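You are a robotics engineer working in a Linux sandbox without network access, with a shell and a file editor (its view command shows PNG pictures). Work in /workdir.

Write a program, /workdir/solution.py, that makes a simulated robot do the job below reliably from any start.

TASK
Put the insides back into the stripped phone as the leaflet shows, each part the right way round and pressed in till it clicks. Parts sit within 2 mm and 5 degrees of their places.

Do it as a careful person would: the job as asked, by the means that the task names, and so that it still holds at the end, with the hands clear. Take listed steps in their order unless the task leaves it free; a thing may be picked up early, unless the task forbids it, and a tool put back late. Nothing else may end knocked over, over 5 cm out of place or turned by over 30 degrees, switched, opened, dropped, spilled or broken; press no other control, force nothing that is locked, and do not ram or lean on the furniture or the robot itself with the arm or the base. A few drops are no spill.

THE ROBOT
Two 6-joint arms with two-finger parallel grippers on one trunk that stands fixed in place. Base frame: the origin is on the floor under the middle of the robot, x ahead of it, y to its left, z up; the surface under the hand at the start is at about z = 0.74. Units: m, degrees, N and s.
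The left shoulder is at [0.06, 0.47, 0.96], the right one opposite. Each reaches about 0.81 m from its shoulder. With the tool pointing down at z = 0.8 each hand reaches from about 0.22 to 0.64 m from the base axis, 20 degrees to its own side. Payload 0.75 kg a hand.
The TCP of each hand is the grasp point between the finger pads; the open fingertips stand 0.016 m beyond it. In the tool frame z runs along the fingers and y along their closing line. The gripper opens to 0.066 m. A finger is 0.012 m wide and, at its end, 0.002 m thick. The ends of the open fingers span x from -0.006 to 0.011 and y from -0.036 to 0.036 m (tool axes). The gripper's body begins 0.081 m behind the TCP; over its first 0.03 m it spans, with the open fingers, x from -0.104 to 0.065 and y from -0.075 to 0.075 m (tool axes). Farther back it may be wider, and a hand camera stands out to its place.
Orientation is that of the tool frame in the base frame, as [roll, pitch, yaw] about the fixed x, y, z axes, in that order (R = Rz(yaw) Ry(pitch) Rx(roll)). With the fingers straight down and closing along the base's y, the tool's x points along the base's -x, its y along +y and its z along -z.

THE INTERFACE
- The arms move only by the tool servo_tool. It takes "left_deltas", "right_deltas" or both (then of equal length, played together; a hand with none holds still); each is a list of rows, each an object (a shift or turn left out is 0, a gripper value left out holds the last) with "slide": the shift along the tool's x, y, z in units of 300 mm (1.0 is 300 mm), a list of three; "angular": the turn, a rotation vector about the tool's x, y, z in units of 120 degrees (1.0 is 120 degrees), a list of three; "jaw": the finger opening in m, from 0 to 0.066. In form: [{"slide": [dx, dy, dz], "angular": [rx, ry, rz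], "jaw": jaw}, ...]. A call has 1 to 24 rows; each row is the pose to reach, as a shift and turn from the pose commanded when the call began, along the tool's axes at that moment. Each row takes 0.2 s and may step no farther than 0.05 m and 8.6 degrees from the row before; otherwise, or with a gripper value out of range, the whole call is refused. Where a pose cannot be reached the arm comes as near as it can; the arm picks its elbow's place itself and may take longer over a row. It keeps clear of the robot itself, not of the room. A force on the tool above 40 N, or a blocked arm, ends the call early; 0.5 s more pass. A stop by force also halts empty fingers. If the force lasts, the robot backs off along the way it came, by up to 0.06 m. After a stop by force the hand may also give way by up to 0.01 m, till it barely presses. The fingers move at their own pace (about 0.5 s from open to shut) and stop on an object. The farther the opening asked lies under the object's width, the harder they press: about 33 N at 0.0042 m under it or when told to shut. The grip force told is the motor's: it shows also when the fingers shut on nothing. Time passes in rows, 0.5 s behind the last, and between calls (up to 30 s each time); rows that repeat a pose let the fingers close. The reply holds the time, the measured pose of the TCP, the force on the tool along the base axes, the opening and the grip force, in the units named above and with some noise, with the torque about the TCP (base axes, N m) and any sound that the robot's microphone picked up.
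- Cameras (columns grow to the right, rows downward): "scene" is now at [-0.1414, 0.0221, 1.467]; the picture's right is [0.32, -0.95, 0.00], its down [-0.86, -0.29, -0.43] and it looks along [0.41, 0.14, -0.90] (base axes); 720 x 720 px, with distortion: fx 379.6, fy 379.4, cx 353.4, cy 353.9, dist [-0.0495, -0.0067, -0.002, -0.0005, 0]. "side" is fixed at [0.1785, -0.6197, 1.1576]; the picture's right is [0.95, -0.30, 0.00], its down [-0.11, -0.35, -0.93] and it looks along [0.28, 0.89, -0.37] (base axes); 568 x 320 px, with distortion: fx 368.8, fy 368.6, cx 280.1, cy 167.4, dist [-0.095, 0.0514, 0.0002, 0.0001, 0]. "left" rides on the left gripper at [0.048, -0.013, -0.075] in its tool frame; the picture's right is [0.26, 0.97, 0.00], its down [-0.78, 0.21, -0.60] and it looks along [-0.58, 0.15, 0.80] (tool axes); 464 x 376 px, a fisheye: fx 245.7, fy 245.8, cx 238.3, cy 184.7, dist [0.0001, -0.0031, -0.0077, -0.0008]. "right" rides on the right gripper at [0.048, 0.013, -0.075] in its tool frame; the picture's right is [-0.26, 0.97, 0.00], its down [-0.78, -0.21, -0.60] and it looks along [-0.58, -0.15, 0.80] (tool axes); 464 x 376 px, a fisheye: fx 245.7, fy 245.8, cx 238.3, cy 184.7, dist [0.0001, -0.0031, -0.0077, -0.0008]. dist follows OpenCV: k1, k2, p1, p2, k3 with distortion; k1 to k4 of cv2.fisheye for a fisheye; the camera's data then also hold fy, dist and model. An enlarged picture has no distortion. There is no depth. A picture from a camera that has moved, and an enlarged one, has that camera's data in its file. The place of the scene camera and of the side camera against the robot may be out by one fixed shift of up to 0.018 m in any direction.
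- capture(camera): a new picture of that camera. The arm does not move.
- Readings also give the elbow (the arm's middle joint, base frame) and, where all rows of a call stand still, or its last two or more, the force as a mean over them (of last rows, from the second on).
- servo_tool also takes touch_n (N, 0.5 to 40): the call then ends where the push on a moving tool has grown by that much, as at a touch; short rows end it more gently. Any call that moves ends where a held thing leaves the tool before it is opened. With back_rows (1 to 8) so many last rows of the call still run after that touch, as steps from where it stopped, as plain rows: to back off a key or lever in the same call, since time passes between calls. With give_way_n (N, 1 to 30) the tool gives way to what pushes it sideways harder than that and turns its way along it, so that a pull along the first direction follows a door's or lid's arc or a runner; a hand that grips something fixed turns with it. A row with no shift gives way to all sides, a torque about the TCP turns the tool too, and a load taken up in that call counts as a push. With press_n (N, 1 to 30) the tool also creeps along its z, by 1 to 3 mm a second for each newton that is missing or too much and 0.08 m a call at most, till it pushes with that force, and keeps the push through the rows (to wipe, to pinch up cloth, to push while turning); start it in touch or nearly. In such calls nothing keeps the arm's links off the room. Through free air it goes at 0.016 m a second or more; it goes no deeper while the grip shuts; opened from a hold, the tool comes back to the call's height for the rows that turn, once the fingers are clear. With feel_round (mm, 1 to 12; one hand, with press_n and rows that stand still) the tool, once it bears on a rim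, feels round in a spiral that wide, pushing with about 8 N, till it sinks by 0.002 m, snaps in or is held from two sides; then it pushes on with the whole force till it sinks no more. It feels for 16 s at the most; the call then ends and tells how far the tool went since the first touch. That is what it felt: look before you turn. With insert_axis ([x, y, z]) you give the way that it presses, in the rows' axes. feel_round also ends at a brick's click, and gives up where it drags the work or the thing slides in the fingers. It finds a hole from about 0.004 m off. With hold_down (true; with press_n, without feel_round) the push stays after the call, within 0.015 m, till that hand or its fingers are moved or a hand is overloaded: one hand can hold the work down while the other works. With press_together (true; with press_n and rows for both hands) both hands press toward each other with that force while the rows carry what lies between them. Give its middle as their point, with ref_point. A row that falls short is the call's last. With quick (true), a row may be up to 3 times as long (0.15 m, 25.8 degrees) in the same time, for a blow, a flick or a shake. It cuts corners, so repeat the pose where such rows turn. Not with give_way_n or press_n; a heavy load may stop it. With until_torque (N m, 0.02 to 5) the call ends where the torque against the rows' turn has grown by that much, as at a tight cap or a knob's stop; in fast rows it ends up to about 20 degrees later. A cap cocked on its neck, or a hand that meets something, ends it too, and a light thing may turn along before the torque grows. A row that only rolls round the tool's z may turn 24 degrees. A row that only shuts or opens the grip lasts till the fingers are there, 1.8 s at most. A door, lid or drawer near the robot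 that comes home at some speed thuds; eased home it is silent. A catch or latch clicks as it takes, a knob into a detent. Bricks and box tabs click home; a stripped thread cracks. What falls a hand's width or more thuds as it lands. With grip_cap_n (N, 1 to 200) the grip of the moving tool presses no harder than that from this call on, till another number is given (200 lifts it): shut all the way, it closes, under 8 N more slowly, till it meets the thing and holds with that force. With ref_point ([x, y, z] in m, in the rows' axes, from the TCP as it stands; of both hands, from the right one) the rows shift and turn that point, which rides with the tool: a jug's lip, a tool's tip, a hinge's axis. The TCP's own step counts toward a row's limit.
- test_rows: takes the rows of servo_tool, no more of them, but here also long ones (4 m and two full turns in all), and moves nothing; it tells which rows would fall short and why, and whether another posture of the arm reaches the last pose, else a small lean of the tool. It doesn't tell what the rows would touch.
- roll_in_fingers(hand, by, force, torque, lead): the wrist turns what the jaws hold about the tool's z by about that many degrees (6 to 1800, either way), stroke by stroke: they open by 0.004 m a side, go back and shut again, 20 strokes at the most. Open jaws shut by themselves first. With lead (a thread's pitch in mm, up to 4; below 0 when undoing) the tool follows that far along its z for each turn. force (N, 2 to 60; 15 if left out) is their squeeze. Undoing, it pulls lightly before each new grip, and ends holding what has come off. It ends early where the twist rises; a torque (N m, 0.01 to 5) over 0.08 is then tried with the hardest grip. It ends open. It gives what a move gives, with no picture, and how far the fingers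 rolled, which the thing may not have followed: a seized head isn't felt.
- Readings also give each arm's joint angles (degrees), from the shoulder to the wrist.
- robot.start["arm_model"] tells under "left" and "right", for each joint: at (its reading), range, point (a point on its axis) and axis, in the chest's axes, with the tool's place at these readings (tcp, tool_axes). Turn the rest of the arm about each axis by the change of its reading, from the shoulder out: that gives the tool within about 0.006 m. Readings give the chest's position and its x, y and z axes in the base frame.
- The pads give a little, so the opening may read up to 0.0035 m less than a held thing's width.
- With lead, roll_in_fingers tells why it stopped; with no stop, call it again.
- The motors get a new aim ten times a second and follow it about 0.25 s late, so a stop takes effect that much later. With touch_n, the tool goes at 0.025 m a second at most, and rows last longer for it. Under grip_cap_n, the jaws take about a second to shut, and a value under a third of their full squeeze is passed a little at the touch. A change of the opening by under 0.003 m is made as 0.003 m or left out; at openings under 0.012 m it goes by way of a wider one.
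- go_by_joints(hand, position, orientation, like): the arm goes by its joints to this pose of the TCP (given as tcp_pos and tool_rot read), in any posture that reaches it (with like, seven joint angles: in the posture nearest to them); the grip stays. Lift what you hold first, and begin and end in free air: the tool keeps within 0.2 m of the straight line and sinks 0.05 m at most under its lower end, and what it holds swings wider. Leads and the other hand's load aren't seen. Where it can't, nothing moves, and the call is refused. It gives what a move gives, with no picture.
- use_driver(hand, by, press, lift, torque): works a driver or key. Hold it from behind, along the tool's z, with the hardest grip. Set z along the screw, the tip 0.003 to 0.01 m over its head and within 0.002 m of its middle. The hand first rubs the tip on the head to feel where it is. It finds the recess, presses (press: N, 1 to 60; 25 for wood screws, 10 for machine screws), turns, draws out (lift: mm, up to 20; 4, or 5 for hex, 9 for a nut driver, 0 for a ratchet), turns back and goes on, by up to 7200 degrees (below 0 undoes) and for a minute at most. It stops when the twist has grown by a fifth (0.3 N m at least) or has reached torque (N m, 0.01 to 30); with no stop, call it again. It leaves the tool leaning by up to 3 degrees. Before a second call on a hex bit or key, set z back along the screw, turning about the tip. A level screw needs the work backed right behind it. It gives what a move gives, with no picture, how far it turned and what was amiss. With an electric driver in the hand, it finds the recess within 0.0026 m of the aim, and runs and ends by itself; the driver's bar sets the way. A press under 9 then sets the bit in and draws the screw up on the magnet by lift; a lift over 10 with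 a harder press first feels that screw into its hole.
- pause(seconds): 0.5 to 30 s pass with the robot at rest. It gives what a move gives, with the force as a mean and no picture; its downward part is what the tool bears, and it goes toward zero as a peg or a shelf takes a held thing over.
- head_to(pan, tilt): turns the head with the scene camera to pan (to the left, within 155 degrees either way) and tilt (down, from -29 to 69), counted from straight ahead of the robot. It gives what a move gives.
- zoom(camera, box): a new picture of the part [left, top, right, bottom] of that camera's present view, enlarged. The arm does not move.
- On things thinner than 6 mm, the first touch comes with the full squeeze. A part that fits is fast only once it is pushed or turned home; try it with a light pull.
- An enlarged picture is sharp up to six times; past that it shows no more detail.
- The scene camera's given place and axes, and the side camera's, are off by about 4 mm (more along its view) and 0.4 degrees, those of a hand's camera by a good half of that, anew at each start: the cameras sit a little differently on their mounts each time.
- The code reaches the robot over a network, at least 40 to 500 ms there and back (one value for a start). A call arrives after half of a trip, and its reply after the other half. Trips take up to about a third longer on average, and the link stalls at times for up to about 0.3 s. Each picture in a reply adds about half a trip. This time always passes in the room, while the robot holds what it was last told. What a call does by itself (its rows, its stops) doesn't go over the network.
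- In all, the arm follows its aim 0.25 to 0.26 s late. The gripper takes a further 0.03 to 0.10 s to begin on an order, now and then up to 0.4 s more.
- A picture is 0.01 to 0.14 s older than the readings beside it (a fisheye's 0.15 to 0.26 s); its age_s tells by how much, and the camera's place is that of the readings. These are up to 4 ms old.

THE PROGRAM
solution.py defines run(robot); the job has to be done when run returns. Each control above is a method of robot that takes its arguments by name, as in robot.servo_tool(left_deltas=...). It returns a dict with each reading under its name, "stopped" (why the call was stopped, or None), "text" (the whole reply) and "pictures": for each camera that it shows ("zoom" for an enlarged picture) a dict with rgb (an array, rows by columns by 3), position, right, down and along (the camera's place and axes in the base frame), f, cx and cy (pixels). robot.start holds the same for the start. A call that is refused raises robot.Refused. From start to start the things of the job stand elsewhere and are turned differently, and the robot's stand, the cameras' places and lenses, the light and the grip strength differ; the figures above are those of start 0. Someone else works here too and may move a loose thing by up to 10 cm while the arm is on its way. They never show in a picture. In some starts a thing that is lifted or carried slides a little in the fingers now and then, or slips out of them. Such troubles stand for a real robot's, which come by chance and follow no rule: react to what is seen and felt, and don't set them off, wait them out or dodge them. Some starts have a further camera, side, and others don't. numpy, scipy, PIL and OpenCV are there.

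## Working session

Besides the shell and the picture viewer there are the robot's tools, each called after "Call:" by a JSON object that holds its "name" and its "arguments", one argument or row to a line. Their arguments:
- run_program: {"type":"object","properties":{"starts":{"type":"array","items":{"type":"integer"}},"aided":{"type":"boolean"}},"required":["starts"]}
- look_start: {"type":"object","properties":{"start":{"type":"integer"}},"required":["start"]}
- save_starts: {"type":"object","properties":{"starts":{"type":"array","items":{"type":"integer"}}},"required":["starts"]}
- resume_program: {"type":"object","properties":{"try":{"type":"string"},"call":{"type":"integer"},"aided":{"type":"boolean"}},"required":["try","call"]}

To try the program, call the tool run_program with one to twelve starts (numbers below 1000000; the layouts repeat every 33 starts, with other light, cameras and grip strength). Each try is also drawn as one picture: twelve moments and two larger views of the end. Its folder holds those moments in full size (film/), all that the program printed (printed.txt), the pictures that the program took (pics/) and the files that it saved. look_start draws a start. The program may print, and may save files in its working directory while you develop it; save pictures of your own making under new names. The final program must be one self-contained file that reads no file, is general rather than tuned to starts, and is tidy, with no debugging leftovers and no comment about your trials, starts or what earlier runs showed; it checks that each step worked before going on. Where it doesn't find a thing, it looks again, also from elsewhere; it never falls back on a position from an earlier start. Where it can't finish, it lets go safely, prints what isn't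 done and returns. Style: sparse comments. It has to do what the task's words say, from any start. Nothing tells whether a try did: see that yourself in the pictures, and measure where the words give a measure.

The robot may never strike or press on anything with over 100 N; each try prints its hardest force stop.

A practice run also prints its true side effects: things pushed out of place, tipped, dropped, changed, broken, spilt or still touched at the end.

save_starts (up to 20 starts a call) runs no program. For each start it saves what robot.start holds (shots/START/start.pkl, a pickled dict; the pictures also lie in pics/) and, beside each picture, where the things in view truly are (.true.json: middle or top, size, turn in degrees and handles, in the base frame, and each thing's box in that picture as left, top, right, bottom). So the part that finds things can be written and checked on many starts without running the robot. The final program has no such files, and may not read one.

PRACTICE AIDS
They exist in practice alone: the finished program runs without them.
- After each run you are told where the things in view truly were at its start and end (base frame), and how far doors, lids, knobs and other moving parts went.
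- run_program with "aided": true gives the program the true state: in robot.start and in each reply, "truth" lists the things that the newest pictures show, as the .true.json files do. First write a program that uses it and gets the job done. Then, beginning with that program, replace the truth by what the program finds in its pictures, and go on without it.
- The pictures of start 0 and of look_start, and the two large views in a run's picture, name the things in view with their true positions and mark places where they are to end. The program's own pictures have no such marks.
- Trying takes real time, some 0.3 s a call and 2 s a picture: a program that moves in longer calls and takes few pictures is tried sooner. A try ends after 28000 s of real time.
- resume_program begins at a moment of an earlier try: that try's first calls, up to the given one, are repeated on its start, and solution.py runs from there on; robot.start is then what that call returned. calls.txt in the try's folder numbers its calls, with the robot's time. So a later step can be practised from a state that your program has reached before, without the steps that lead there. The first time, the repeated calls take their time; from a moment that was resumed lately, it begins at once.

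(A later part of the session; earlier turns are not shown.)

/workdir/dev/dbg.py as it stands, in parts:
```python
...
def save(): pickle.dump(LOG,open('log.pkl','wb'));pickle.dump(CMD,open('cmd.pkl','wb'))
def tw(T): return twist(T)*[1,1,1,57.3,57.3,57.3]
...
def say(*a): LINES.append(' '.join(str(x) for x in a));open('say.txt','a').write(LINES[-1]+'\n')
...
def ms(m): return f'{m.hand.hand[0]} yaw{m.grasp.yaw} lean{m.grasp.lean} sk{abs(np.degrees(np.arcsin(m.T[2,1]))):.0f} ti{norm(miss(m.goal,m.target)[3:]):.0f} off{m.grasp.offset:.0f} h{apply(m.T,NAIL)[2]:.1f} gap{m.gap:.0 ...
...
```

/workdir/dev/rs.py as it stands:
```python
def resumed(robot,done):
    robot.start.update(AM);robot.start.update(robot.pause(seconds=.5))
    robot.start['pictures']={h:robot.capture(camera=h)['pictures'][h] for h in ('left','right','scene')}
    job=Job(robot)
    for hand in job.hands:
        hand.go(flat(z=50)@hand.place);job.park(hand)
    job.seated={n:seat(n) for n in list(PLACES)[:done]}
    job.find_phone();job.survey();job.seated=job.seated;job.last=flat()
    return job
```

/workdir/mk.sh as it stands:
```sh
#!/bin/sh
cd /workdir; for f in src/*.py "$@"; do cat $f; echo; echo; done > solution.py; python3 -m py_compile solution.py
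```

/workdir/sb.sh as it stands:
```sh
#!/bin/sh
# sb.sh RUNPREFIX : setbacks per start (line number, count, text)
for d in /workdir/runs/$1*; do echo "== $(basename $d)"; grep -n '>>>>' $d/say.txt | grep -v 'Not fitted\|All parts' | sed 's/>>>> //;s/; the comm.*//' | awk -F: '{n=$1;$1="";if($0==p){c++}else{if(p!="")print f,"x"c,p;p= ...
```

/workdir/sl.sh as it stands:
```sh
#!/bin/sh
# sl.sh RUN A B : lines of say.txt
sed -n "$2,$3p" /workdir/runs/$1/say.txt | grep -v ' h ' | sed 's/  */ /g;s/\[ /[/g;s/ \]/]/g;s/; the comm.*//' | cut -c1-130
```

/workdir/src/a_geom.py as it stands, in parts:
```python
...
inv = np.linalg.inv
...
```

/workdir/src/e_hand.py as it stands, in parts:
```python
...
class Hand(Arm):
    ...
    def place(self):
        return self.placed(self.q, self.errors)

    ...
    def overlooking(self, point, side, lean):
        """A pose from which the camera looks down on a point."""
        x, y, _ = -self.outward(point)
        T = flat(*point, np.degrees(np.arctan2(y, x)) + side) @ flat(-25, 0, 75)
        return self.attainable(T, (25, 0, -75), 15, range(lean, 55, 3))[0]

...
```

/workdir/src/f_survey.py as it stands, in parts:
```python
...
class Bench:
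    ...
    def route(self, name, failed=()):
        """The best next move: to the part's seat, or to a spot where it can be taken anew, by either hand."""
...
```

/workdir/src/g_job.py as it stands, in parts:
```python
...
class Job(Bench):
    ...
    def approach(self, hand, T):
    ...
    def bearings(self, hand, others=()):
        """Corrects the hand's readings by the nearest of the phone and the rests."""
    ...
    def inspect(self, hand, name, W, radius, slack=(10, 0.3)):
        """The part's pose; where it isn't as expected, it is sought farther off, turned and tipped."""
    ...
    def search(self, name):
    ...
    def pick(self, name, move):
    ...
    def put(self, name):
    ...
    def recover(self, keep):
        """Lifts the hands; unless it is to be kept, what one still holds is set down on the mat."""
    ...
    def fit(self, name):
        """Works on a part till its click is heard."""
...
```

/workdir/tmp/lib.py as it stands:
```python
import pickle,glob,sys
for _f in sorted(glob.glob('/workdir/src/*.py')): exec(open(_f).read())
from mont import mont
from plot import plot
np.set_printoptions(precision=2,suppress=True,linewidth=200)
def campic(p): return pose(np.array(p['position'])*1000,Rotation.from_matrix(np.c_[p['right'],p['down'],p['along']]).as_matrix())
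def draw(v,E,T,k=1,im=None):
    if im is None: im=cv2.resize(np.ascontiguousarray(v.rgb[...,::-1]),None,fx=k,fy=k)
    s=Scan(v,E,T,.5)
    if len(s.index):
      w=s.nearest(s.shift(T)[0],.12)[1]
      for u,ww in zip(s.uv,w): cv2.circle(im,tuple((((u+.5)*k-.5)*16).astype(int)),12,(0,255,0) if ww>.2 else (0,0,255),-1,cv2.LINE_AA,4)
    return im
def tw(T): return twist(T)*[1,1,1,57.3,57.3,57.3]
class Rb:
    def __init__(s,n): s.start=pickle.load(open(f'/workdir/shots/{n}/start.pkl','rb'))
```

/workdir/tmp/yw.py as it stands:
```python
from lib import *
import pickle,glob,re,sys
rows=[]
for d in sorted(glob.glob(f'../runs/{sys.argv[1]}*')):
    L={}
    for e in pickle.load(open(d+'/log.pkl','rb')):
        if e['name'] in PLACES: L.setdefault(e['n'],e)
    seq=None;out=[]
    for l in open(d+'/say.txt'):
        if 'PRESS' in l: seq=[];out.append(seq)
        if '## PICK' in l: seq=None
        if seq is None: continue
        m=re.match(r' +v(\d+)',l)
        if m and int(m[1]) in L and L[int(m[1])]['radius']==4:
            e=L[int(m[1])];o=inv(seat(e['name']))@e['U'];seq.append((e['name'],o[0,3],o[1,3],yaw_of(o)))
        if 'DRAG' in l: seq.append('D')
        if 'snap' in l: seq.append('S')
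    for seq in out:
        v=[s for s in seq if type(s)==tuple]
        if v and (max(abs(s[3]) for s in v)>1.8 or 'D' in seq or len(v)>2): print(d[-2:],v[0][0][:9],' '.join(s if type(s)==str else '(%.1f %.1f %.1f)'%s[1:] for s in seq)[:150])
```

Call:
{"name": "run_program", "arguments": {
  "starts": [115,1052,1020,1028,1030,1034,1035,1022,1036,1042,1043,1054]
}}

```text
start 115: the program ran to its end; ended at 1957 s after 2009 calls; force stops 0; side effects: none; picture: runs/067_start115/film.png
truly, at the start (base frame, m): main board middle [0.586, 0.235, 0.748], turned -88.0 degrees; charging board middle [0.613, -0.097, 0.748], turned -101.0 degrees; earpiece middle [0.584, 0.321, 0.749], turned -88.0 degrees; front camera middle [0.585, 0.285, 0.749], turned -88.0 degrees; main camera middle [0.507, 0.224, 0.75], turned -88.0 degrees; wide camera middle [0.504, 0.314, 0.75], turned -88.0 degrees; zoom camera middle [0.505, 0.269, 0.75], turned 2.0 degrees; loudspeaker middle [0.534, -0.085, 0.748], turned -101.0 degrees; vibration motor middle [0.526, -0.129, 0.748], turned -11.0 degrees; phone battery middle [0.599, -0.169, 0.749], turned -101.0 degrees; board shield middle [0.666, 0.238, 0.747], turned -88.0 degrees; speaker cover middle [0.517, -0.172, 0.747], turned -101.0 degrees; charging coil middle [0.664, 0.308, 0.747], turned -88.0 degrees; short parts rest middle [0.57, -0.137, 0.74], turned -101.0 degrees; long parts rest middle [0.585, 0.271, 0.74], turned -88.0 degrees; stripped phone frame middle [0.62, 0.068, 0.757], turned -90.0 degrees
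truly, at the end (base frame, m): main board middle [0.609, 0.114, 0.758], turned -90.0 degrees; charging board middle [0.619, 0.002, 0.758], turned -90.0 degrees; earpiece middle [0.62, 0.137, 0.759], turned -91.0 degrees; front camera middle [0.597, 0.137, 0.759], turned -90.0 degrees; main camera middle [0.643, 0.134, 0.76], turned -90.0 degrees; wide camera middle [0.643, 0.118, 0.76], turned -90.0 degrees; zoom camera middle [0.643, 0.103, 0.76], turned -90.0 degrees; loudspeaker middle [0.604, 0.016, 0.758], turned -91.0 degrees; vibration motor middle [0.638, 0.016, 0.758], turned -91.0 degrees; phone battery middle [0.619, 0.059, 0.759], turned -90.0 degrees; board shield middle [0.609, 0.114, 0.761], turned -90.0 degrees; speaker cover middle [0.619, 0.009, 0.761], turned -93.0 degrees; charging coil middle [0.619, 0.059, 0.762], turned -90.0 degrees; yellow lead middle [0.491, -0.507, 0.736]; green lead middle [0.491, -0.362, 0.736]; yellow slim plug middle [0.601, -0.462, 0.738], turned -90.0 degrees
>>>> All parts have clicked in. setbacks 0 real 1649

start 1052: the program ran to its end; ended at 1825 s after 1517 calls; force stops 0; side effects: none; picture: runs/067_start1052/film.png
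truly, at the start (base frame, m): main board middle [0.451, 0.392, 0.753], turned -85.0 degrees; charging board middle [0.488, 0.055, 0.753], turned -90.0 degrees; earpiece middle [0.444, 0.478, 0.753], turned -85.0 degrees; front camera middle [0.447, 0.442, 0.753], turned -85.0 degrees; main camera middle [0.372, 0.377, 0.754], turned -85.0 degrees; wide camera middle [0.365, 0.466, 0.754], turned -85.0 degrees; zoom camera middle [0.368, 0.421, 0.754], turned 5.0 degrees; loudspeaker middle [0.408, 0.053, 0.753], turned -90.0 degrees; vibration motor middle [0.408, 0.008, 0.753], turned 0.0 degrees; phone battery middle [0.488, -0.019, 0.753], turned -90.0 degrees; board shield middle [0.531, 0.398, 0.752], turned -85.0 degrees; speaker cover middle [0.408, -0.036, 0.752], turned -90.0 degrees; charging coil middle [0.525, 0.468, 0.752], turned -85.0 degrees; short parts rest middle [0.453, 0.008, 0.744], turned -90.0 degrees; long parts rest middle [0.448, 0.428, 0.744], turned -85.0 degrees; stripped phone frame middle [0.493, 0.22, 0.762], turned -83.0 degrees
truly, at the end (base frame, m): main board middle [0.477, 0.263, 0.763], turned -84.0 degrees; charging board middle [0.499, 0.153, 0.763], turned -83.0 degrees; earpiece middle [0.485, 0.288, 0.763], turned -83.0 degrees; front camera middle [0.462, 0.285, 0.763], turned -83.0 degrees; main camera middle [0.509, 0.287, 0.764], turned -84.0 degrees; wide camera middle [0.51, 0.271, 0.764], turned -83.0 degrees; zoom camera middle [0.512, 0.257, 0.764], turned -84.0 degrees; loudspeaker middle [0.483, 0.165, 0.763], turned -83.0 degrees; vibration motor middle [0.517, 0.169, 0.763], turned -83.0 degrees; phone battery middle [0.493, 0.21, 0.763], turned -83.0 degrees; board shield middle [0.477, 0.263, 0.765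], turned -83.0 degrees; speaker cover middle [0.498, 0.161, 0.765], turned -83.0 degrees; charging coil middle [0.493, 0.21, 0.766], turned -83.0 degrees; long parts rest middle [0.448, 0.428, 0.744], turned -85.0 degrees; yellow lead middle [0.429, -0.367, 0.74]; yellow wide plug middle [0.545, -0.399, 0.742], turned -83.0 degrees
>>>> All parts have clicked in. setbacks 3 real 1488

start 1020: the program ran to its end; ended at 1571 s after 1341 calls; force stops 0; side effects: none; picture: runs/067_start1020/film.png
truly, at the start (base frame, m): main board middle [0.391, 0.362, 0.758], turned -88.0 degrees; charging board middle [0.431, 0.011, 0.758], turned -84.0 degrees; earpiece middle [0.388, 0.448, 0.759], turned -88.0 degrees; front camera middle [0.389, 0.412, 0.759], turned -88.0 degrees; main camera middle [0.311, 0.35, 0.76], turned -88.0 degrees; wide camera middle [0.308, 0.44, 0.76], turned -88.0 degrees; zoom camera middle [0.31, 0.395, 0.76], turned 2.0 degrees; loudspeaker middle [0.352, -0.001, 0.758], turned -84.0 degrees; vibration motor middle [0.357, -0.046, 0.758], turned 6.0 degrees; phone battery middle [0.439, -0.063, 0.758], turned -84.0 degrees; board shield middle [0.471, 0.365, 0.757], turned -88.0 degrees; speaker cover middle [0.362, -0.09, 0.757], turned -84.0 degrees; charging coil middle [0.468, 0.435, 0.757], turned -88.0 degrees; short parts rest middle [0.401, -0.041, 0.75], turned -84.0 degrees; stripped phone frame middle [0.41, 0.178, 0.767], turned -88.0 degrees; green slim plug middle [0.404, -0.208, 0.747], turned -88.0 degrees
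truly, at the end (base frame, m): main board middle [0.398, 0.223, 0.768], turned -88.0 degrees; charging board middle [0.411, 0.111, 0.768], turned -88.0 degrees; earpiece middle [0.408, 0.246, 0.769], turned -89.0 degrees; front camera middle [0.385, 0.246, 0.769], turned -87.0 degrees; main camera middle [0.431, 0.244, 0.77], turned -88.0 degrees; wide camera middle [0.432, 0.228, 0.77], turned -88.0 degrees; zoom camera middle [0.432, 0.213, 0.77], turned -88.0 degrees; loudspeaker middle [0.396, 0.124, 0.768], turned -88.0 degrees; vibration motor middle [0.43, 0.126, 0.768], turned -88.0 degrees; phone battery middle [0.409, 0.168, 0.769], turned -88.0 degrees; board shield middle [0.398, 0.223, 0.771], turned -88.0 degrees; speaker cover middle [0.411, 0.118, 0.771], turned -88.0 degrees; charging coil middle [0.409, 0.168, 0.772], turned -88.0 degrees; yellow lead middle [0.301, -0.402, 0.746]; yellow wide plug middle [0.413, -0.443, 0.748], turned -88.0 degrees; long parts rest middle [0.39, 0.398, 0.75], turned -88.0 degrees
>>>> All parts have clicked in. setbacks 0 real 1297

start 1028: the program ran to its end; ended at 1192 s after 1341 calls; force stops 0; side effects: none; picture: runs/067_start1028/film.png
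truly, at the start (base frame, m): main board middle [0.424, 0.333, 0.761], turned -88.0 degrees; charging board middle [0.502, 0.0, 0.761], turned -78.0 degrees; earpiece middle [0.422, 0.419, 0.761], turned -88.0 degrees; front camera middle [0.423, 0.383, 0.761], turned -88.0 degrees; main camera middle [0.344, 0.322, 0.762], turned -88.0 degrees; wide camera middle [0.342, 0.412, 0.762], turned -88.0 degrees; zoom camera middle [0.343, 0.367, 0.762], turned 2.0 degrees; loudspeaker middle [0.424, -0.02, 0.761], turned -78.0 degrees; vibration motor middle [0.434, -0.064, 0.761], turned 12.0 degrees; phone battery middle [0.517, -0.072, 0.761], turned -78.0 degrees; board shield middle [0.504, 0.335, 0.76], turned -88.0 degrees; speaker cover middle [0.443, -0.107, 0.76], turned -78.0 degrees; charging coil middle [0.502, 0.405, 0.76], turned -88.0 degrees; short parts rest middle [0.478, -0.054, 0.752], turned -78.0 degrees; long parts rest middle [0.423, 0.369, 0.752], turned -88.0 degrees; stripped phone frame middle [0.475, 0.156, 0.77], turned -83.0 degrees
truly, at the end (base frame, m): main board middle [0.459, 0.2, 0.771], turned -83.0 degrees; charging board middle [0.481, 0.09, 0.771], turned -83.0 degrees; earpiece middle [0.467, 0.224, 0.771], turned -84.0 degrees; front camera middle [0.444, 0.222, 0.771], turned -84.0 degrees; main camera middle [0.491, 0.224, 0.772], turned -84.0 degrees; wide camera middle [0.492, 0.208, 0.772], turned -83.0 degrees; zoom camera middle [0.494, 0.193, 0.772], turned -84.0 degrees; loudspeaker middle [0.465, 0.102, 0.771], turned -83.0 degrees; vibration motor middle [0.499, 0.106, 0.771], turned -83.0 degrees; phone battery middle [0.475, 0.147, 0.771], turned -83.0 degrees; board shield middle [0.459, 0.2, 0.773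], turned -83.0 degrees; speaker cover middle [0.481, 0.097, 0.773], turned -83.0 degrees; charging coil middle [0.475, 0.147, 0.774], turned -83.0 degrees; yellow lead middle [0.411, -0.43, 0.748]; long parts rest middle [0.423, 0.369, 0.752], turned -88.0 degrees; yellow wide plug middle [0.527, -0.462, 0.75], turned -83.0 degrees
>>>> All parts have clicked in. setbacks 0 real 1075

start 1030: the program ran to its end; ended at 1636 s after 1681 calls; force stops 0; side effects: none; picture: runs/067_start1030/film.png
truly, at the start (base frame, m): main board middle [0.54, 0.303, 0.752], turned -79.0 degrees; charging board middle [0.565, -0.018, 0.752], turned -97.0 degrees; earpiece middle [0.524, 0.387, 0.753], turned -79.0 degrees; main camera middle [0.463, 0.279, 0.754], turned -79.0 degrees; wide camera middle [0.446, 0.368, 0.754], turned -79.0 degrees; zoom camera middle [0.455, 0.323, 0.754], turned 11.0 degrees; loudspeaker middle [0.485, -0.011, 0.752], turned -97.0 degrees; vibration motor middle [0.479, -0.055, 0.752], turned -7.0 degrees; phone battery middle [0.555, -0.091, 0.753], turned -97.0 degrees; board shield middle [0.618, 0.318, 0.751], turned -79.0 degrees; speaker cover middle [0.473, -0.099, 0.751], turned -97.0 degrees; charging coil middle [0.605, 0.386, 0.751], turned -79.0 degrees; short parts rest middle [0.524, -0.061, 0.744], turned -97.0 degrees; stripped phone frame middle [0.564, 0.135, 0.761], turned -88.0 degrees; long parts rest middle [0.533, 0.338, 0.744], turned -79.0 degrees; green lead middle [0.452, -0.299, 0.74]
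truly, at the end (base frame, m): main board middle [0.552, 0.18, 0.762], turned -87.0 degrees; charging board middle [0.566, 0.069, 0.762], turned -88.0 degrees; earpiece middle [0.562, 0.204, 0.763], turned -86.0 degrees; front camera middle [0.539, 0.203, 0.763], turned -88.0 degrees; main camera middle [0.585, 0.202, 0.764], turned -88.0 degrees; wide camera middle [0.586, 0.186, 0.764], turned -89.0 degrees; zoom camera middle [0.586, 0.171, 0.764], turned -87.0 degrees; loudspeaker middle [0.551, 0.082, 0.762], turned -88.0 degrees; vibration motor middle [0.585, 0.084, 0.762], turned -88.0 degrees; phone battery middle [0.564, 0.126, 0.763], turned -88.0 degrees; board shield middle [0.552, 0.18, 0.765], turned -88.0 degrees; speaker cover middle [0.566, 0.076, 0.765], turned -88.0 degrees; charging coil middle [0.564, 0.126, 0.766], turned -88.0 degrees; yellow lead middle [0.458, -0.444, 0.74]; green lead middle [0.452, -0.299, 0.74]; yellow wide plug middle [0.571, -0.485, 0.742], turned -88.0 degrees
>>>> All parts have clicked in. setbacks 0 real 1421

start 1034: the program ran to its end; ended at 1751 s after 1489 calls; force stops 0; side effects: none; picture: runs/067_start1034/film.png
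truly, at the start (base frame, m): main board middle [0.41, 0.245, 0.758], turned -98.0 degrees; charging board middle [0.468, -0.09, 0.758], turned -84.0 degrees; earpiece middle [0.423, 0.33, 0.758], turned -98.0 degrees; front camera middle [0.418, 0.294, 0.758], turned -98.0 degrees; main camera middle [0.33, 0.247, 0.759], turned -98.0 degrees; wide camera middle [0.343, 0.336, 0.759], turned -98.0 degrees; zoom camera middle [0.336, 0.292, 0.759], turned -8.0 degrees; loudspeaker middle [0.389, -0.101, 0.758], turned -84.0 degrees; vibration motor middle [0.394, -0.146, 0.758], turned 6.0 degrees; phone battery middle [0.476, -0.163, 0.758], turned -84.0 degrees; board shield middle [0.49, 0.234, 0.757], turned -98.0 degrees; speaker cover middle [0.399, -0.19, 0.757], turned -84.0 degrees; charging coil middle [0.5, 0.303, 0.757], turned -98.0 degrees; stripped phone frame middle [0.436, 0.076, 0.767], turned -90.0 degrees; short parts rest middle [0.439, -0.141, 0.749], turned -84.0 degrees; long parts rest middle [0.416, 0.281, 0.749], turned -98.0 degrees
truly, at the end (base frame, m): main board middle [0.425, 0.121, 0.768], turned -90.0 degrees; charging board middle [0.435, 0.009, 0.768], turned -90.0 degrees; earpiece middle [0.435, 0.145, 0.768], turned -89.0 degrees; front camera middle [0.412, 0.145, 0.769], turned -90.0 degrees; main camera middle [0.459, 0.142, 0.77], turned -89.0 degrees; wide camera middle [0.459, 0.126, 0.769], turned -89.0 degrees; zoom camera middle [0.459, 0.111, 0.769], turned -89.0 degrees; loudspeaker middle [0.42, 0.023, 0.768], turned -90.0 degrees; vibration motor middle [0.454, 0.024, 0.768], turned -90.0 degrees; phone battery middle [0.435, 0.067, 0.768], turned -90.0 degrees; board shield middle [0.425, 0.121, 0.771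], turned -90.0 degrees; speaker cover middle [0.435, 0.017, 0.771], turned -90.0 degrees; charging coil middle [0.435, 0.067, 0.771], turned -90.0 degrees; yellow lead middle [0.31, -0.5, 0.745]; yellow slim plug middle [0.42, -0.454, 0.747], turned -90.0 degrees; green wide plug middle [0.421, -0.399, 0.747], turned -90.0 degrees
>>>> All parts have clicked in. setbacks 0 real 1415

start 1035: the program ran to its end; ended at 1251 s after 1235 calls; force stops 0; side effects: none; picture: runs/067_start1035/film.png
truly, at the start (base frame, m): main board middle [0.343, 0.339, 0.757], turned -85.0 degrees; charging board middle [0.414, 0.004, 0.757], turned -92.0 degrees; earpiece middle [0.336, 0.425, 0.758], turned -85.0 degrees; front camera middle [0.339, 0.389, 0.758], turned -85.0 degrees; main camera middle [0.264, 0.324, 0.759], turned -85.0 degrees; wide camera middle [0.257, 0.413, 0.759], turned -85.0 degrees; zoom camera middle [0.26, 0.369, 0.759], turned 5.0 degrees; loudspeaker middle [0.334, 0.003, 0.757], turned -92.0 degrees; vibration motor middle [0.333, -0.042, 0.757], turned -2.0 degrees; phone battery middle [0.412, -0.07, 0.757], turned -92.0 degrees; board shield middle [0.423, 0.346, 0.756], turned -85.0 degrees; speaker cover middle [0.332, -0.086, 0.756], turned -92.0 degrees; charging coil middle [0.417, 0.416, 0.756], turned -85.0 degrees; short parts rest middle [0.378, -0.043, 0.749], turned -92.0 degrees; stripped phone frame middle [0.381, 0.167, 0.766], turned -88.0 degrees; long parts rest middle [0.34, 0.375, 0.749], turned -85.0 degrees
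truly, at the end (base frame, m): main board middle [0.369, 0.212, 0.767], turned -89.0 degrees; charging board middle [0.382, 0.1, 0.767], turned -88.0 degrees; earpiece middle [0.379, 0.236, 0.768], turned -88.0 degrees; front camera middle [0.356, 0.235, 0.768], turned -87.0 degrees; main camera middle [0.403, 0.233, 0.769], turned -88.0 degrees; wide camera middle [0.403, 0.217, 0.769], turned -87.0 degrees; zoom camera middle [0.403, 0.202, 0.769], turned -89.0 degrees; loudspeaker middle [0.366, 0.114, 0.767], turned -88.0 degrees; vibration motor middle [0.4, 0.115, 0.767], turned -89.0 degrees; phone battery middle [0.38, 0.158, 0.767], turned -89.0 degrees; board shield middle [0.369, 0.212, 0.77], turned -89.0 degrees; speaker cover middle [0.381, 0.108, 0.77], turned -89.0 degrees; charging coil middle [0.38, 0.158, 0.771], turned -89.0 degrees; yellow wide plug middle [0.378, -0.453, 0.747], turned -88.0 degrees; yellow lead middle [0.266, -0.411, 0.744]; long parts rest middle [0.34, 0.375, 0.749], turned -85.0 degrees
>>>> All parts have clicked in. setbacks 0 real 1092

start 1022: the program ran to its end; ended at 1365 s after 1422 calls; force stops 0; side effects: none; picture: runs/067_start1022/film.png
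truly, at the start (base frame, m): main board middle [0.365, 0.31, 0.758], turned -92.0 degrees; charging board middle [0.358, -0.03, 0.758], turned -94.0 degrees; earpiece middle [0.368, 0.396, 0.758], turned -92.0 degrees; front camera middle [0.366, 0.36, 0.759], turned -92.0 degrees; main camera middle [0.285, 0.304, 0.76], turned -92.0 degrees; wide camera middle [0.287, 0.394, 0.759], turned -92.0 degrees; zoom camera middle [0.286, 0.349, 0.759], turned -2.0 degrees; loudspeaker middle [0.278, -0.028, 0.758], turned -94.0 degrees; vibration motor middle [0.274, -0.072, 0.758], turned -4.0 degrees; phone battery middle [0.352, -0.104, 0.758], turned -94.0 degrees; board shield middle [0.445, 0.307, 0.757], turned -92.0 degrees; speaker cover middle [0.271, -0.116, 0.757], turned -94.0 degrees; charging coil middle [0.447, 0.377, 0.757], turned -92.0 degrees; short parts rest middle [0.319, -0.076, 0.75], turned -94.0 degrees; stripped phone frame middle [0.4, 0.125, 0.767], turned -90.0 degrees; long parts rest middle [0.366, 0.346, 0.75], turned -92.0 degrees
truly, at the end (base frame, m): main board middle [0.39, 0.17, 0.768], turned -90.0 degrees; charging board middle [0.399, 0.058, 0.768], turned -90.0 degrees; earpiece middle [0.4, 0.193, 0.768], turned -90.0 degrees; front camera middle [0.377, 0.193, 0.769], turned -90.0 degrees; main camera middle [0.424, 0.19, 0.77], turned -90.0 degrees; wide camera middle [0.424, 0.174, 0.769], turned -88.0 degrees; zoom camera middle [0.424, 0.159, 0.769], turned -89.0 degrees; loudspeaker middle [0.384, 0.072, 0.768], turned -90.0 degrees; vibration motor middle [0.418, 0.072, 0.768], turned -90.0 degrees; phone battery middle [0.399, 0.115, 0.768], turned -90.0 degrees; board shield middle [0.39, 0.17, 0.771],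 turned -90.0 degrees; speaker cover middle [0.399, 0.065, 0.771], turned -90.0 degrees; charging coil middle [0.399, 0.115, 0.771], turned -91.0 degrees; yellow wide plug middle [0.378, -0.495, 0.748], turned -90.0 degrees; yellow lead middle [0.267, -0.45, 0.745]; yellow slim plug middle [0.377, -0.405, 0.747], turned -90.0 degrees
>>>> All parts have clicked in. setbacks 0 real 1225

start 1036: the program ran to its end; ended at 1529 s after 1362 calls; force stops 0; side effects: none; picture: runs/067_start1036/film.png
truly, at the start (base frame, m): main board middle [0.482, 0.284, 0.762], turned -90.0 degrees; charging board middle [0.454, -0.051, 0.762], turned -97.0 degrees; earpiece middle [0.482, 0.37, 0.763], turned -90.0 degrees; main camera middle [0.402, 0.274, 0.764], turned -90.0 degrees; wide camera middle [0.402, 0.364, 0.764], turned -90.0 degrees; zoom camera middle [0.402, 0.319, 0.764], turned 0.0 degrees; loudspeaker middle [0.374, -0.043, 0.762], turned -97.0 degrees; vibration motor middle [0.368, -0.088, 0.762], turned -7.0 degrees; phone battery middle [0.444, -0.124, 0.762], turned -97.0 degrees; board shield middle [0.562, 0.284, 0.761], turned -90.0 degrees; speaker cover middle [0.363, -0.132, 0.761], turned -97.0 degrees; charging coil middle [0.562, 0.354, 0.761], turned -90.0 degrees; short parts rest middle [0.413, -0.094, 0.754], turned -97.0 degrees; stripped phone frame middle [0.48, 0.119, 0.771], turned -93.0 degrees; long parts rest middle [0.482, 0.32, 0.754], turned -90.0 degrees; green slim plug middle [0.439, -0.264, 0.751], turned -93.0 degrees
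truly, at the end (base frame, m): main board middle [0.472, 0.165, 0.772], turned -93.0 degrees; charging board middle [0.475, 0.052, 0.772], turned -93.0 degrees; earpiece middle [0.484, 0.188, 0.773], turned -93.0 degrees; front camera middle [0.461, 0.189, 0.773], turned -93.0 degrees; main camera middle [0.507, 0.183, 0.774], turned -93.0 degrees; wide camera middle [0.506, 0.167, 0.774], turned -94.0 degrees; zoom camera middle [0.506, 0.152, 0.774], turned -92.0 degrees; loudspeaker middle [0.461, 0.067, 0.772], turned -93.0 degrees; vibration motor middle [0.495, 0.065, 0.772], turned -93.0 degrees; phone battery middle [0.479, 0.11, 0.772], turned -93.0 degrees; board shield middle [0.472, 0.165, 0.775], turned -93.0 degrees; speaker cover middle [0.476, 0.06, 0.775], turned -94.0 degrees; charging coil middle [0.479, 0.11, 0.776], turned -93.0 degrees; yellow lead middle [0.318, -0.448, 0.749]; yellow wide plug middle [0.426, -0.499, 0.752], turned -93.0 degrees; yellow slim plug middle [0.431, -0.409, 0.751], turned -93.0 degrees
>>>> All parts have clicked in. setbacks 1 real 1273

start 1042: the program ran to its end; ended at 1338 s after 1695 calls; force stops 0; side effects: none; picture: runs/067_start1042/film.png
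truly, at the start (base frame, m): main board middle [0.496, 0.24, 0.759], turned -93.0 degrees; charging board middle [0.559, -0.104, 0.759], turned -96.0 degrees; earpiece middle [0.5, 0.325, 0.76], turned -93.0 degrees; front camera middle [0.498, 0.289, 0.76], turned -93.0 degrees; main camera middle [0.416, 0.235, 0.761], turned -93.0 degrees; wide camera middle [0.42, 0.324, 0.761], turned -93.0 degrees; zoom camera middle [0.418, 0.279, 0.761], turned -3.0 degrees; loudspeaker middle [0.479, -0.098, 0.759], turned -96.0 degrees; vibration motor middle [0.474, -0.143, 0.759], turned -6.0 degrees; phone battery middle [0.551, -0.177, 0.76], turned -96.0 degrees; board shield middle [0.576, 0.236, 0.758], turned -93.0 degrees; speaker cover middle [0.469, -0.187, 0.758], turned -96.0 degrees; charging coil middle [0.579, 0.305, 0.758], turned -93.0 degrees; stripped phone frame middle [0.508, 0.065, 0.768], turned -91.0 degrees; short parts rest middle [0.519, -0.148, 0.751], turned -96.0 degrees; long parts rest middle [0.498, 0.275, 0.751], turned -93.0 degrees
truly, at the end (base frame, m): main board middle [0.499, 0.11, 0.77], turned -92.0 degrees; charging board middle [0.506, -0.002, 0.77], turned -91.0 degrees; earpiece middle [0.51, 0.133, 0.77], turned -93.0 degrees; front camera middle [0.487, 0.134, 0.77], turned -91.0 degrees; main camera middle [0.533, 0.129, 0.771], turned -92.0 degrees; wide camera middle [0.533, 0.113, 0.771], turned -91.0 degrees; zoom camera middle [0.532, 0.099, 0.771], turned -90.0 degrees; loudspeaker middle [0.491, 0.012, 0.77], turned -92.0 degrees; vibration motor middle [0.525, 0.012, 0.77], turned -92.0 degrees; phone battery middle [0.507, 0.055, 0.77], turned -91.0 degrees; board shield middle [0.499, 0.11, 0.772],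 turned -91.0 degrees; speaker cover middle [0.506, 0.005, 0.772], turned -94.0 degrees; charging coil middle [0.507, 0.055, 0.773], turned -91.0 degrees; yellow lead middle [0.367, -0.508, 0.747]; green lead middle [0.37, -0.362, 0.747]; yellow slim plug middle [0.478, -0.465, 0.749], turned -91.0 degrees
>>>> All parts have clicked in. setbacks 1 real 1229

start 1043: the program ran to its end; ended at 1290 s after 1568 calls; force stops 0; side effects: none; picture: runs/067_start1043/film.png
truly, at the start (base frame, m): main board middle [0.398, 0.267, 0.764], turned -88.0 degrees; charging board middle [0.409, -0.063, 0.764], turned -92.0 degrees; earpiece middle [0.395, 0.353, 0.765], turned -88.0 degrees; front camera middle [0.396, 0.317, 0.765], turned -88.0 degrees; main camera middle [0.319, 0.255, 0.766], turned -88.0 degrees; wide camera middle [0.315, 0.345, 0.766], turned -88.0 degrees; zoom camera middle [0.317, 0.3, 0.766], turned 2.0 degrees; loudspeaker middle [0.329, -0.063, 0.764], turned -92.0 degrees; vibration motor middle [0.328, -0.108, 0.764], turned -2.0 degrees; phone battery middle [0.407, -0.137, 0.764], turned -92.0 degrees; board shield middle [0.478, 0.27, 0.763], turned -88.0 degrees; speaker cover middle [0.326, -0.152, 0.763], turned -92.0 degrees; charging coil middle [0.476, 0.34, 0.763], turned -88.0 degrees; stripped phone frame middle [0.444, 0.081, 0.773], turned -89.0 degrees; short parts rest middle [0.373, -0.11, 0.756], turned -92.0 degrees; long parts rest middle [0.397, 0.303, 0.756], turned -88.0 degrees
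truly, at the end (base frame, m): main board middle [0.433, 0.125, 0.774], turned -89.0 degrees; charging board middle [0.444, 0.013, 0.774], turned -89.0 degrees; earpiece middle [0.443, 0.149, 0.775], turned -89.0 degrees; front camera middle [0.42, 0.148, 0.775], turned -90.0 degrees; main camera middle [0.466, 0.146, 0.776], turned -89.0 degrees; wide camera middle [0.467, 0.13, 0.776], turned -90.0 degrees; zoom camera middle [0.467, 0.115, 0.776], turned -89.0 degrees; loudspeaker middle [0.429, 0.027, 0.774], turned -89.0 degrees; vibration motor middle [0.463, 0.028, 0.774], turned -88.0 degrees; phone battery middle [0.443, 0.071, 0.774], turned -89.0 degrees; board shield middle [0.433, 0.125, 0.777], turned -89.0 degrees; speaker cover middle [0.444, 0.021, 0.777], turned -89.0 degrees; charging coil middle [0.443, 0.071, 0.778], turned -89.0 degrees; yellow lead middle [0.324, -0.497, 0.751]; yellow slim plug middle [0.433, -0.45, 0.753], turned -89.0 degrees; green lead middle [0.321, -0.351, 0.751]
>>>> All parts have clicked in. setbacks 1 real 1176

start 1054: the program ran to its end; ended at 1126 s after 1384 calls; force stops 0; side effects: none; picture: runs/067_start1054/film.png
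truly, at the start (base frame, m): main board middle [0.451, 0.196, 0.766], turned -92.0 degrees; charging board middle [0.408, -0.146, 0.766], turned -98.0 degrees; earpiece middle [0.455, 0.282, 0.766], turned -92.0 degrees; front camera middle [0.453, 0.246, 0.766], turned -92.0 degrees; main camera middle [0.371, 0.19, 0.767], turned -92.0 degrees; wide camera middle [0.375, 0.28, 0.767], turned -92.0 degrees; zoom camera middle [0.373, 0.235, 0.767], turned -2.0 degrees; loudspeaker middle [0.329, -0.137, 0.766], turned -98.0 degrees; vibration motor middle [0.322, -0.182, 0.766], turned -8.0 degrees; phone battery middle [0.397, -0.219, 0.766], turned -98.0 degrees; board shield middle [0.531, 0.193, 0.765], turned -92.0 degrees; speaker cover middle [0.316, -0.226, 0.765], turned -98.0 degrees; charging coil middle [0.534, 0.263, 0.765], turned -92.0 degrees; long parts rest middle [0.453, 0.232, 0.757], turned -92.0 degrees; stripped phone frame middle [0.439, 0.027, 0.775], turned -96.0 degrees; short parts rest middle [0.367, -0.188, 0.757], turned -98.0 degrees
truly, at the end (base frame, m): main board middle [0.434, 0.073, 0.776], turned -96.0 degrees; charging board middle [0.431, -0.04, 0.776], turned -96.0 degrees; earpiece middle [0.447, 0.095, 0.776], turned -97.0 degrees; front camera middle [0.424, 0.097, 0.776], turned -98.0 degrees; main camera middle [0.47, 0.089, 0.777], turned -94.0 degrees; wide camera middle [0.468, 0.073, 0.777], turned -96.0 degrees; zoom camera middle [0.466, 0.058, 0.777], turned -96.0 degrees; loudspeaker middle [0.417, -0.024, 0.776], turned -97.0 degrees; vibration motor middle [0.451, -0.028, 0.776], turned -97.0 degrees; phone battery middle [0.437, 0.017, 0.776], turned -96.0 degrees; board shield middle [0.434,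 0.073, 0.778], turned -96.0 degrees; speaker cover middle [0.432, -0.032, 0.778], turned -97.0 degrees; charging coil middle [0.437, 0.017, 0.779], turned -96.0 degrees; yellow slim plug middle [0.361, -0.498, 0.755], turned -96.0 degrees; green wide plug middle [0.368, -0.443, 0.755], turned -96.0 degrees; yellow lead middle [0.246, -0.53, 0.753]
>>>> All parts have clicked in. setbacks 0 real 1054
```

```bash
cd /workdir && rm -rf bak/src067; cp -r src bak/src067; ./sb.sh 067 | grep -B1 '^[0-9]' | grep -v '^--'; python3 tmp/yw.py 067 2>&1 | tail -15 | cut -c1-170
```

```text
== 067_start1036
293 x1  battery  stopped (right hand)  the held thing left the tool
== 067_start1042
108 x1  front camera  stopped (left hand)  the held thing left the tool
== 067_start1043
387 x1  board shield  stopped (left hand)  the held thing left the tool
== 067_start1052
133 x1  earpiece  stopped (left hand)  the held thing left the tool
163 x1  earpiece  it has to be taken another way
303 x1  vibration motor  it lies beside its seat
```

```bash
cd /workdir && ./sl.sh 067_start1052 125 178 | grep -v ' r10 \| phone ' | cut -c1-115 | head -36; echo ...; ./sl.sh 067_start1052 276 318 | cut -c1-115
```

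```text
 v78 l long r15 s0.93 [0.71 -1. -0. -0.01 0.17 0.17]
 v79 l earpie r12 s0.73 [0.41 -0.75 0.23 0.08 -0.07 0.27]
 v80 l earpie r4 s0.74 [-0.06 0.15 0.48 0.1 0.02 -0.07]
 v81 l earpie r2 s0.74 [-0.01 0.01 0.02 0.15 0.1 0.03]
 v82 l earpie r2 s0.65 [-0.07 -0.08 0.01 0.02 0.05 0.03]
 grip 21.5 12.7
 held [-0.49 -0.19 0.08 -0.07 0.27 0.01] call 352
 !! call 353 t 435.4 [] stopped (left hand): the held thing left the tool
>>>> earpiece: stopped (left hand): the held thing left the tool
## PICK earpiece l yaw0 lean10 sk0 ti0 off0 h2.0 gap10 cost0.0 to [-68. 1. 6.] roll0 call 361 real 406
 v86 l long r15 s0.93 [0.72 -0.8 -0.06 -0.05 0.07 0.06]
 v87 l earpie r12 s0.70 [-3.48 6.02 -7.58 -0.05 0.14 0.27]
 v88 l earpie r4 s0.73 [-0.34 -0.16 0.42 -0.1 0.07 -0.1]
 v89 l earpie r2 s0.74 [0.01 0.03 0.01 0.2 0.08 0.04]
>>>> earpiece: it has to be taken another way
## PICK earpiece l yaw90 lean10 sk0 ti0 off0 h2.1 gap10 cost0.0 to [-68. 1. 6.] roll0 call 377 real 419
 v90 l long r15 s0.94 [0.03 -0.04 -0.02 -0.01 0.14 -0.12]
 v91 l earpie r12 s0.80 [-0.23 0.09 0.38 -0.08 0.48 0.01]
 v92 l earpie r4 s0.81 [-0.11 -0.12 0.38 -0.1 0.3 0.03]
 v93 l earpie r2 s0.81 [-0.09 0.05 0.01 0.31 0.54 -0.03]
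 v94 l earpie r2 s0.80 [0.19 -0.28 -0. 0. 0.39 0.02]
 grip 8.1 15.1
 held [0.2 0.55 0.38 0.21 0.66 -0.12] call 403
 v96 l earpie r2 s0.86 [-0.29 0.02 -0. 0.06 -1.19 0.26]
 v97 l frame r2 s0.86 [-0.44 -0.26 0.67 -0.23 0.34 -0.]
 v99 l earpie r2 s0.86 [0.04 0.01 0.01 0.07 -0.74 -0.06]
 v100 l frame r2 s0.84 [0.13 -0. -0.08 -0.04 -0.04 -0.03]
 == released [0.12 0.28 -1.5 0. 0. -0.] call 425
 PRESS
...
 grip 12.2 12.6
 held [-0.61 0.5 -0.27 0.52 -0.1 0.09] call 809
 v171 l phone r7 s0.79 [-0.36 0.21 1.01 0.14 -0.34 0.05]
 v172 l vibrat r2 s0.82 [0.39 0.07 0. 0.68 0.44 -0.13]
 v173 l frame r2 s0.83 [-0.17 -0.07 0.21 -0.07 -0.1 -0.03]
 v175 l vibrat r2 s0.81 [0. -0.01 0.01 -0.09 -0.14 0.08]
 v176 l frame r2 s0.92 [-0.35 0.21 0.29 -0.19 0.06 0.]
 v178 l vibrat r2 s0.80 [0. -0.01 0.01 -0.02 -0.1 -0.06]
 v179 l frame r2 s0.93 [-0.1 0.22 -0.13 -0.03 -0.1 0.01]
 v181 l vibrat r2 s0.82 [0. -0. 0.01 -0.02 -0.05 -0.04]
 v182 l frame r2 s0.92 [0.27 0.27 -0.03 0.01 0.04 -0.01]
 v184 l vibrat r2 s0.82 [0. -0. 0.01 -0.01 -0.03 -0.01]
 v185 l frame r2 s0.92 [0.03 -0.03 -0.01 0.01 0.01 0.]
 v187 l vibrat r2 s0.82 [0. -0. 0.01 -0.01 -0.01 -0.]
 v188 l frame r2 s0.92 [-0. -0.02 0.01 0.01 -0. -0.]
 v190 l vibrat r2 s0.82 [0. -0. 0.01 -0.01 -0.03 -0.]
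 v191 l frame r2 s0.92 [-0. 0.02 0. -0. -0. -0.]
 v193 l vibrat r2 s0.81 [0. -0. 0.01 -0. -0.02 -0.]
 v194 l frame r2 s0.92 [0. -0.04 0.01 0.01 0. -0.]
 !! call 898 t 1081.4 ['heard: thud'] 22.9
 == released [-0.13 -0.06 -1.5 0. 0. -0.15] call 898
 PRESS
 v196 l phone r7 s0.87 [-0.21 -0.76 0.78 1.24 -0.56 -0.07]
 v197 l frame r2 s0.93 [-0.21 0.02 0.21 -0.19 -0.06 -0.08]
 v199 l vibrat r4 s0.20 [0.33 -0.33 0. 0.23 -0. 0.07]
 v200 l vibrat r6 s0.26 [-0. -0.24 -0.56 2.02 12.82 -0.05]
 v201 l vibrat r35 s0.79 [-9.5 -2.73 0.2 1.36 -9.77 -12.73]
>>>> vibration motor: it lies beside its seat
## PICK vibration motor l yaw0 lean10 sk0 ti0 off0 h0.8 gap5 G cost0.9 to [53. 19. 6.] roll0 call 916 real 911
 v202 l phone r7 s0.82 [0.13 -0.38 -0.19 0.37 0.32 -0.19]
 v203 l vibrat r12 s0.77 [0.16 0.15 0.41 -0.05 -0.19 -0.11]
 v204 l vibrat r4 s0.65 [-0.79 -0.36 1.76 -0.01 -0.16 -1.27]
 v205 l vibrat r2 s0.64 [0.04 -0.14 0. 0.14 -0.19 -0.3]
 settle 32 [0.75 0.4 0.31 -0.37 0.47 -0.87]
 v206 l vibrat r2 s0.65 [0.04 0.22 -0. 0.14 0. 1.11]
 grip 23.3 16.0
 held [0.68 0.75 0.28 -0.34 0.37 0.25] call 966
 v207 l phone r7 s0.88 [0.55 -0.26 0.28 0.65 0.19 -0.01]
 v208 l vibrat r2 s0.55 [0.04 -0.74 0. -0.04 -0.57 -1.35]
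 v209 l vibrat r6 s0.88 [0.73 -0.63 -0.91 1.29 -14.39 -0.08]
 v210 l frame r2 s0.97 [0.19 0.46 -0.02 -0.52 0.04 0.06]
 v212 l vibrat r2 s0.86 [0.02 0.02 -0.01 0.05 -0.08 -0.03]
 v213 l frame r2 s0.95 [-0.02 -0.29 0.18 -0.16 -0.02 -0.18]
```

```bash
cd /workdir && cat > dev/e23.py <<'EOF'
CALLS=[0]
def run(robot):
    try:
        job=resumed(robot,9);n='battery'
        for k in range(4):
            try:
                m=job.route(n)
                if not m or m.cost>40: say('no move',m and ms(m));job.approach(job.hands[1],job.hands[1].overlooking(job.loose[n][:3,3],60,9));job.bearings(job.hands[1]);job.inspect(job.hands[1],n,job.loose[n],12);continue
                W=job.loose[n];job.pick(n,m);h=m.hand
                say('w',h.width,h.squeeze)
                held=inv(h.place)@job.inspect(h,n,h.place@job.held,2,(0.03,1));say('slid',tw(inv(job.held)@held))
                job.put(n);say(job.fit(n));break
            except Setback as t:
                say('>>>>',t);job.recover(True)
                if n not in job.loose: job.search(n)
    finally: save()
EOF
./mk.sh dev/dbg.py dev/am.py dev/rs.py dev/e23.py
```

```text
(no output)
```

Call:
{"name": "resume_program", "arguments": {
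  "try": "066_start1012",
  "call": 1270
}}

```text
start 1012: the program ran to its end; ended at 1746 s after 130 calls; force stops 0; side effects: none; picture: runs/068_start1012/film.png
truly, at the start (base frame, m): main board middle [0.59, 0.295, 0.752], turned -83.0 degrees; charging board middle [0.622, -0.04, 0.752], turned -87.0 degrees; earpiece middle [0.579, 0.381, 0.752], turned -83.0 degrees; main camera middle [0.511, 0.277, 0.754], turned -83.0 degrees; wide camera middle [0.5, 0.366, 0.753], turned -83.0 degrees; zoom camera middle [0.506, 0.321, 0.753], turned 7.0 degrees; loudspeaker middle [0.543, -0.047, 0.752], turned -87.0 degrees; vibration motor middle [0.545, -0.091, 0.752], turned 3.0 degrees; phone battery middle [0.626, -0.113, 0.752], turned -87.0 degrees; board shield middle [0.669, 0.305, 0.751], turned -83.0 degrees; speaker cover middle [0.547, -0.135, 0.751], turned -87.0 degrees; charging coil middle [0.661, 0.374, 0.751], turned -83.0 degrees; short parts rest middle [0.59, -0.089, 0.744], turned -87.0 degrees; long parts rest middle [0.585, 0.331, 0.744], turned -83.0 degrees; stripped phone frame middle [0.603, 0.133, 0.761], turned -87.0 degrees; green lead middle [0.494, -0.303, 0.739]
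truly, at the end (base frame, m): main board middle [0.59, 0.177, 0.762], turned -87.0 degrees; charging board middle [0.605, 0.066, 0.762], turned -88.0 degrees; earpiece middle [0.599, 0.201, 0.762], turned -87.0 degrees; front camera middle [0.576, 0.2, 0.763], turned -87.0 degrees; main camera middle [0.623, 0.199, 0.764], turned -87.0 degrees; wide camera middle [0.624, 0.183, 0.763], turned -88.0 degrees; zoom camera middle [0.624, 0.168, 0.763], turned -90.0 degrees; loudspeaker middle [0.589, 0.079, 0.762], turned -88.0 degrees; vibration motor middle [0.623, 0.081, 0.762], turned -87.0 degrees; phone battery middle [0.629, -0.119, 0.752], turned -82.0 degrees; board shield middle [0.669, 0.305, 0.751], turned -83.0 degrees; speaker cover middle [0.547, -0.135, 0.751], turned -87.0 degrees; charging coil middle [0.661, 0.374, 0.751], turned -83.0 degrees; short parts rest middle [0.59, -0.089, 0.744], turned -87.0 degrees; green slim plug middle [0.601, -0.253, 0.741], turned -87.0 degrees; green lead middle [0.494, -0.303, 0.739]
```

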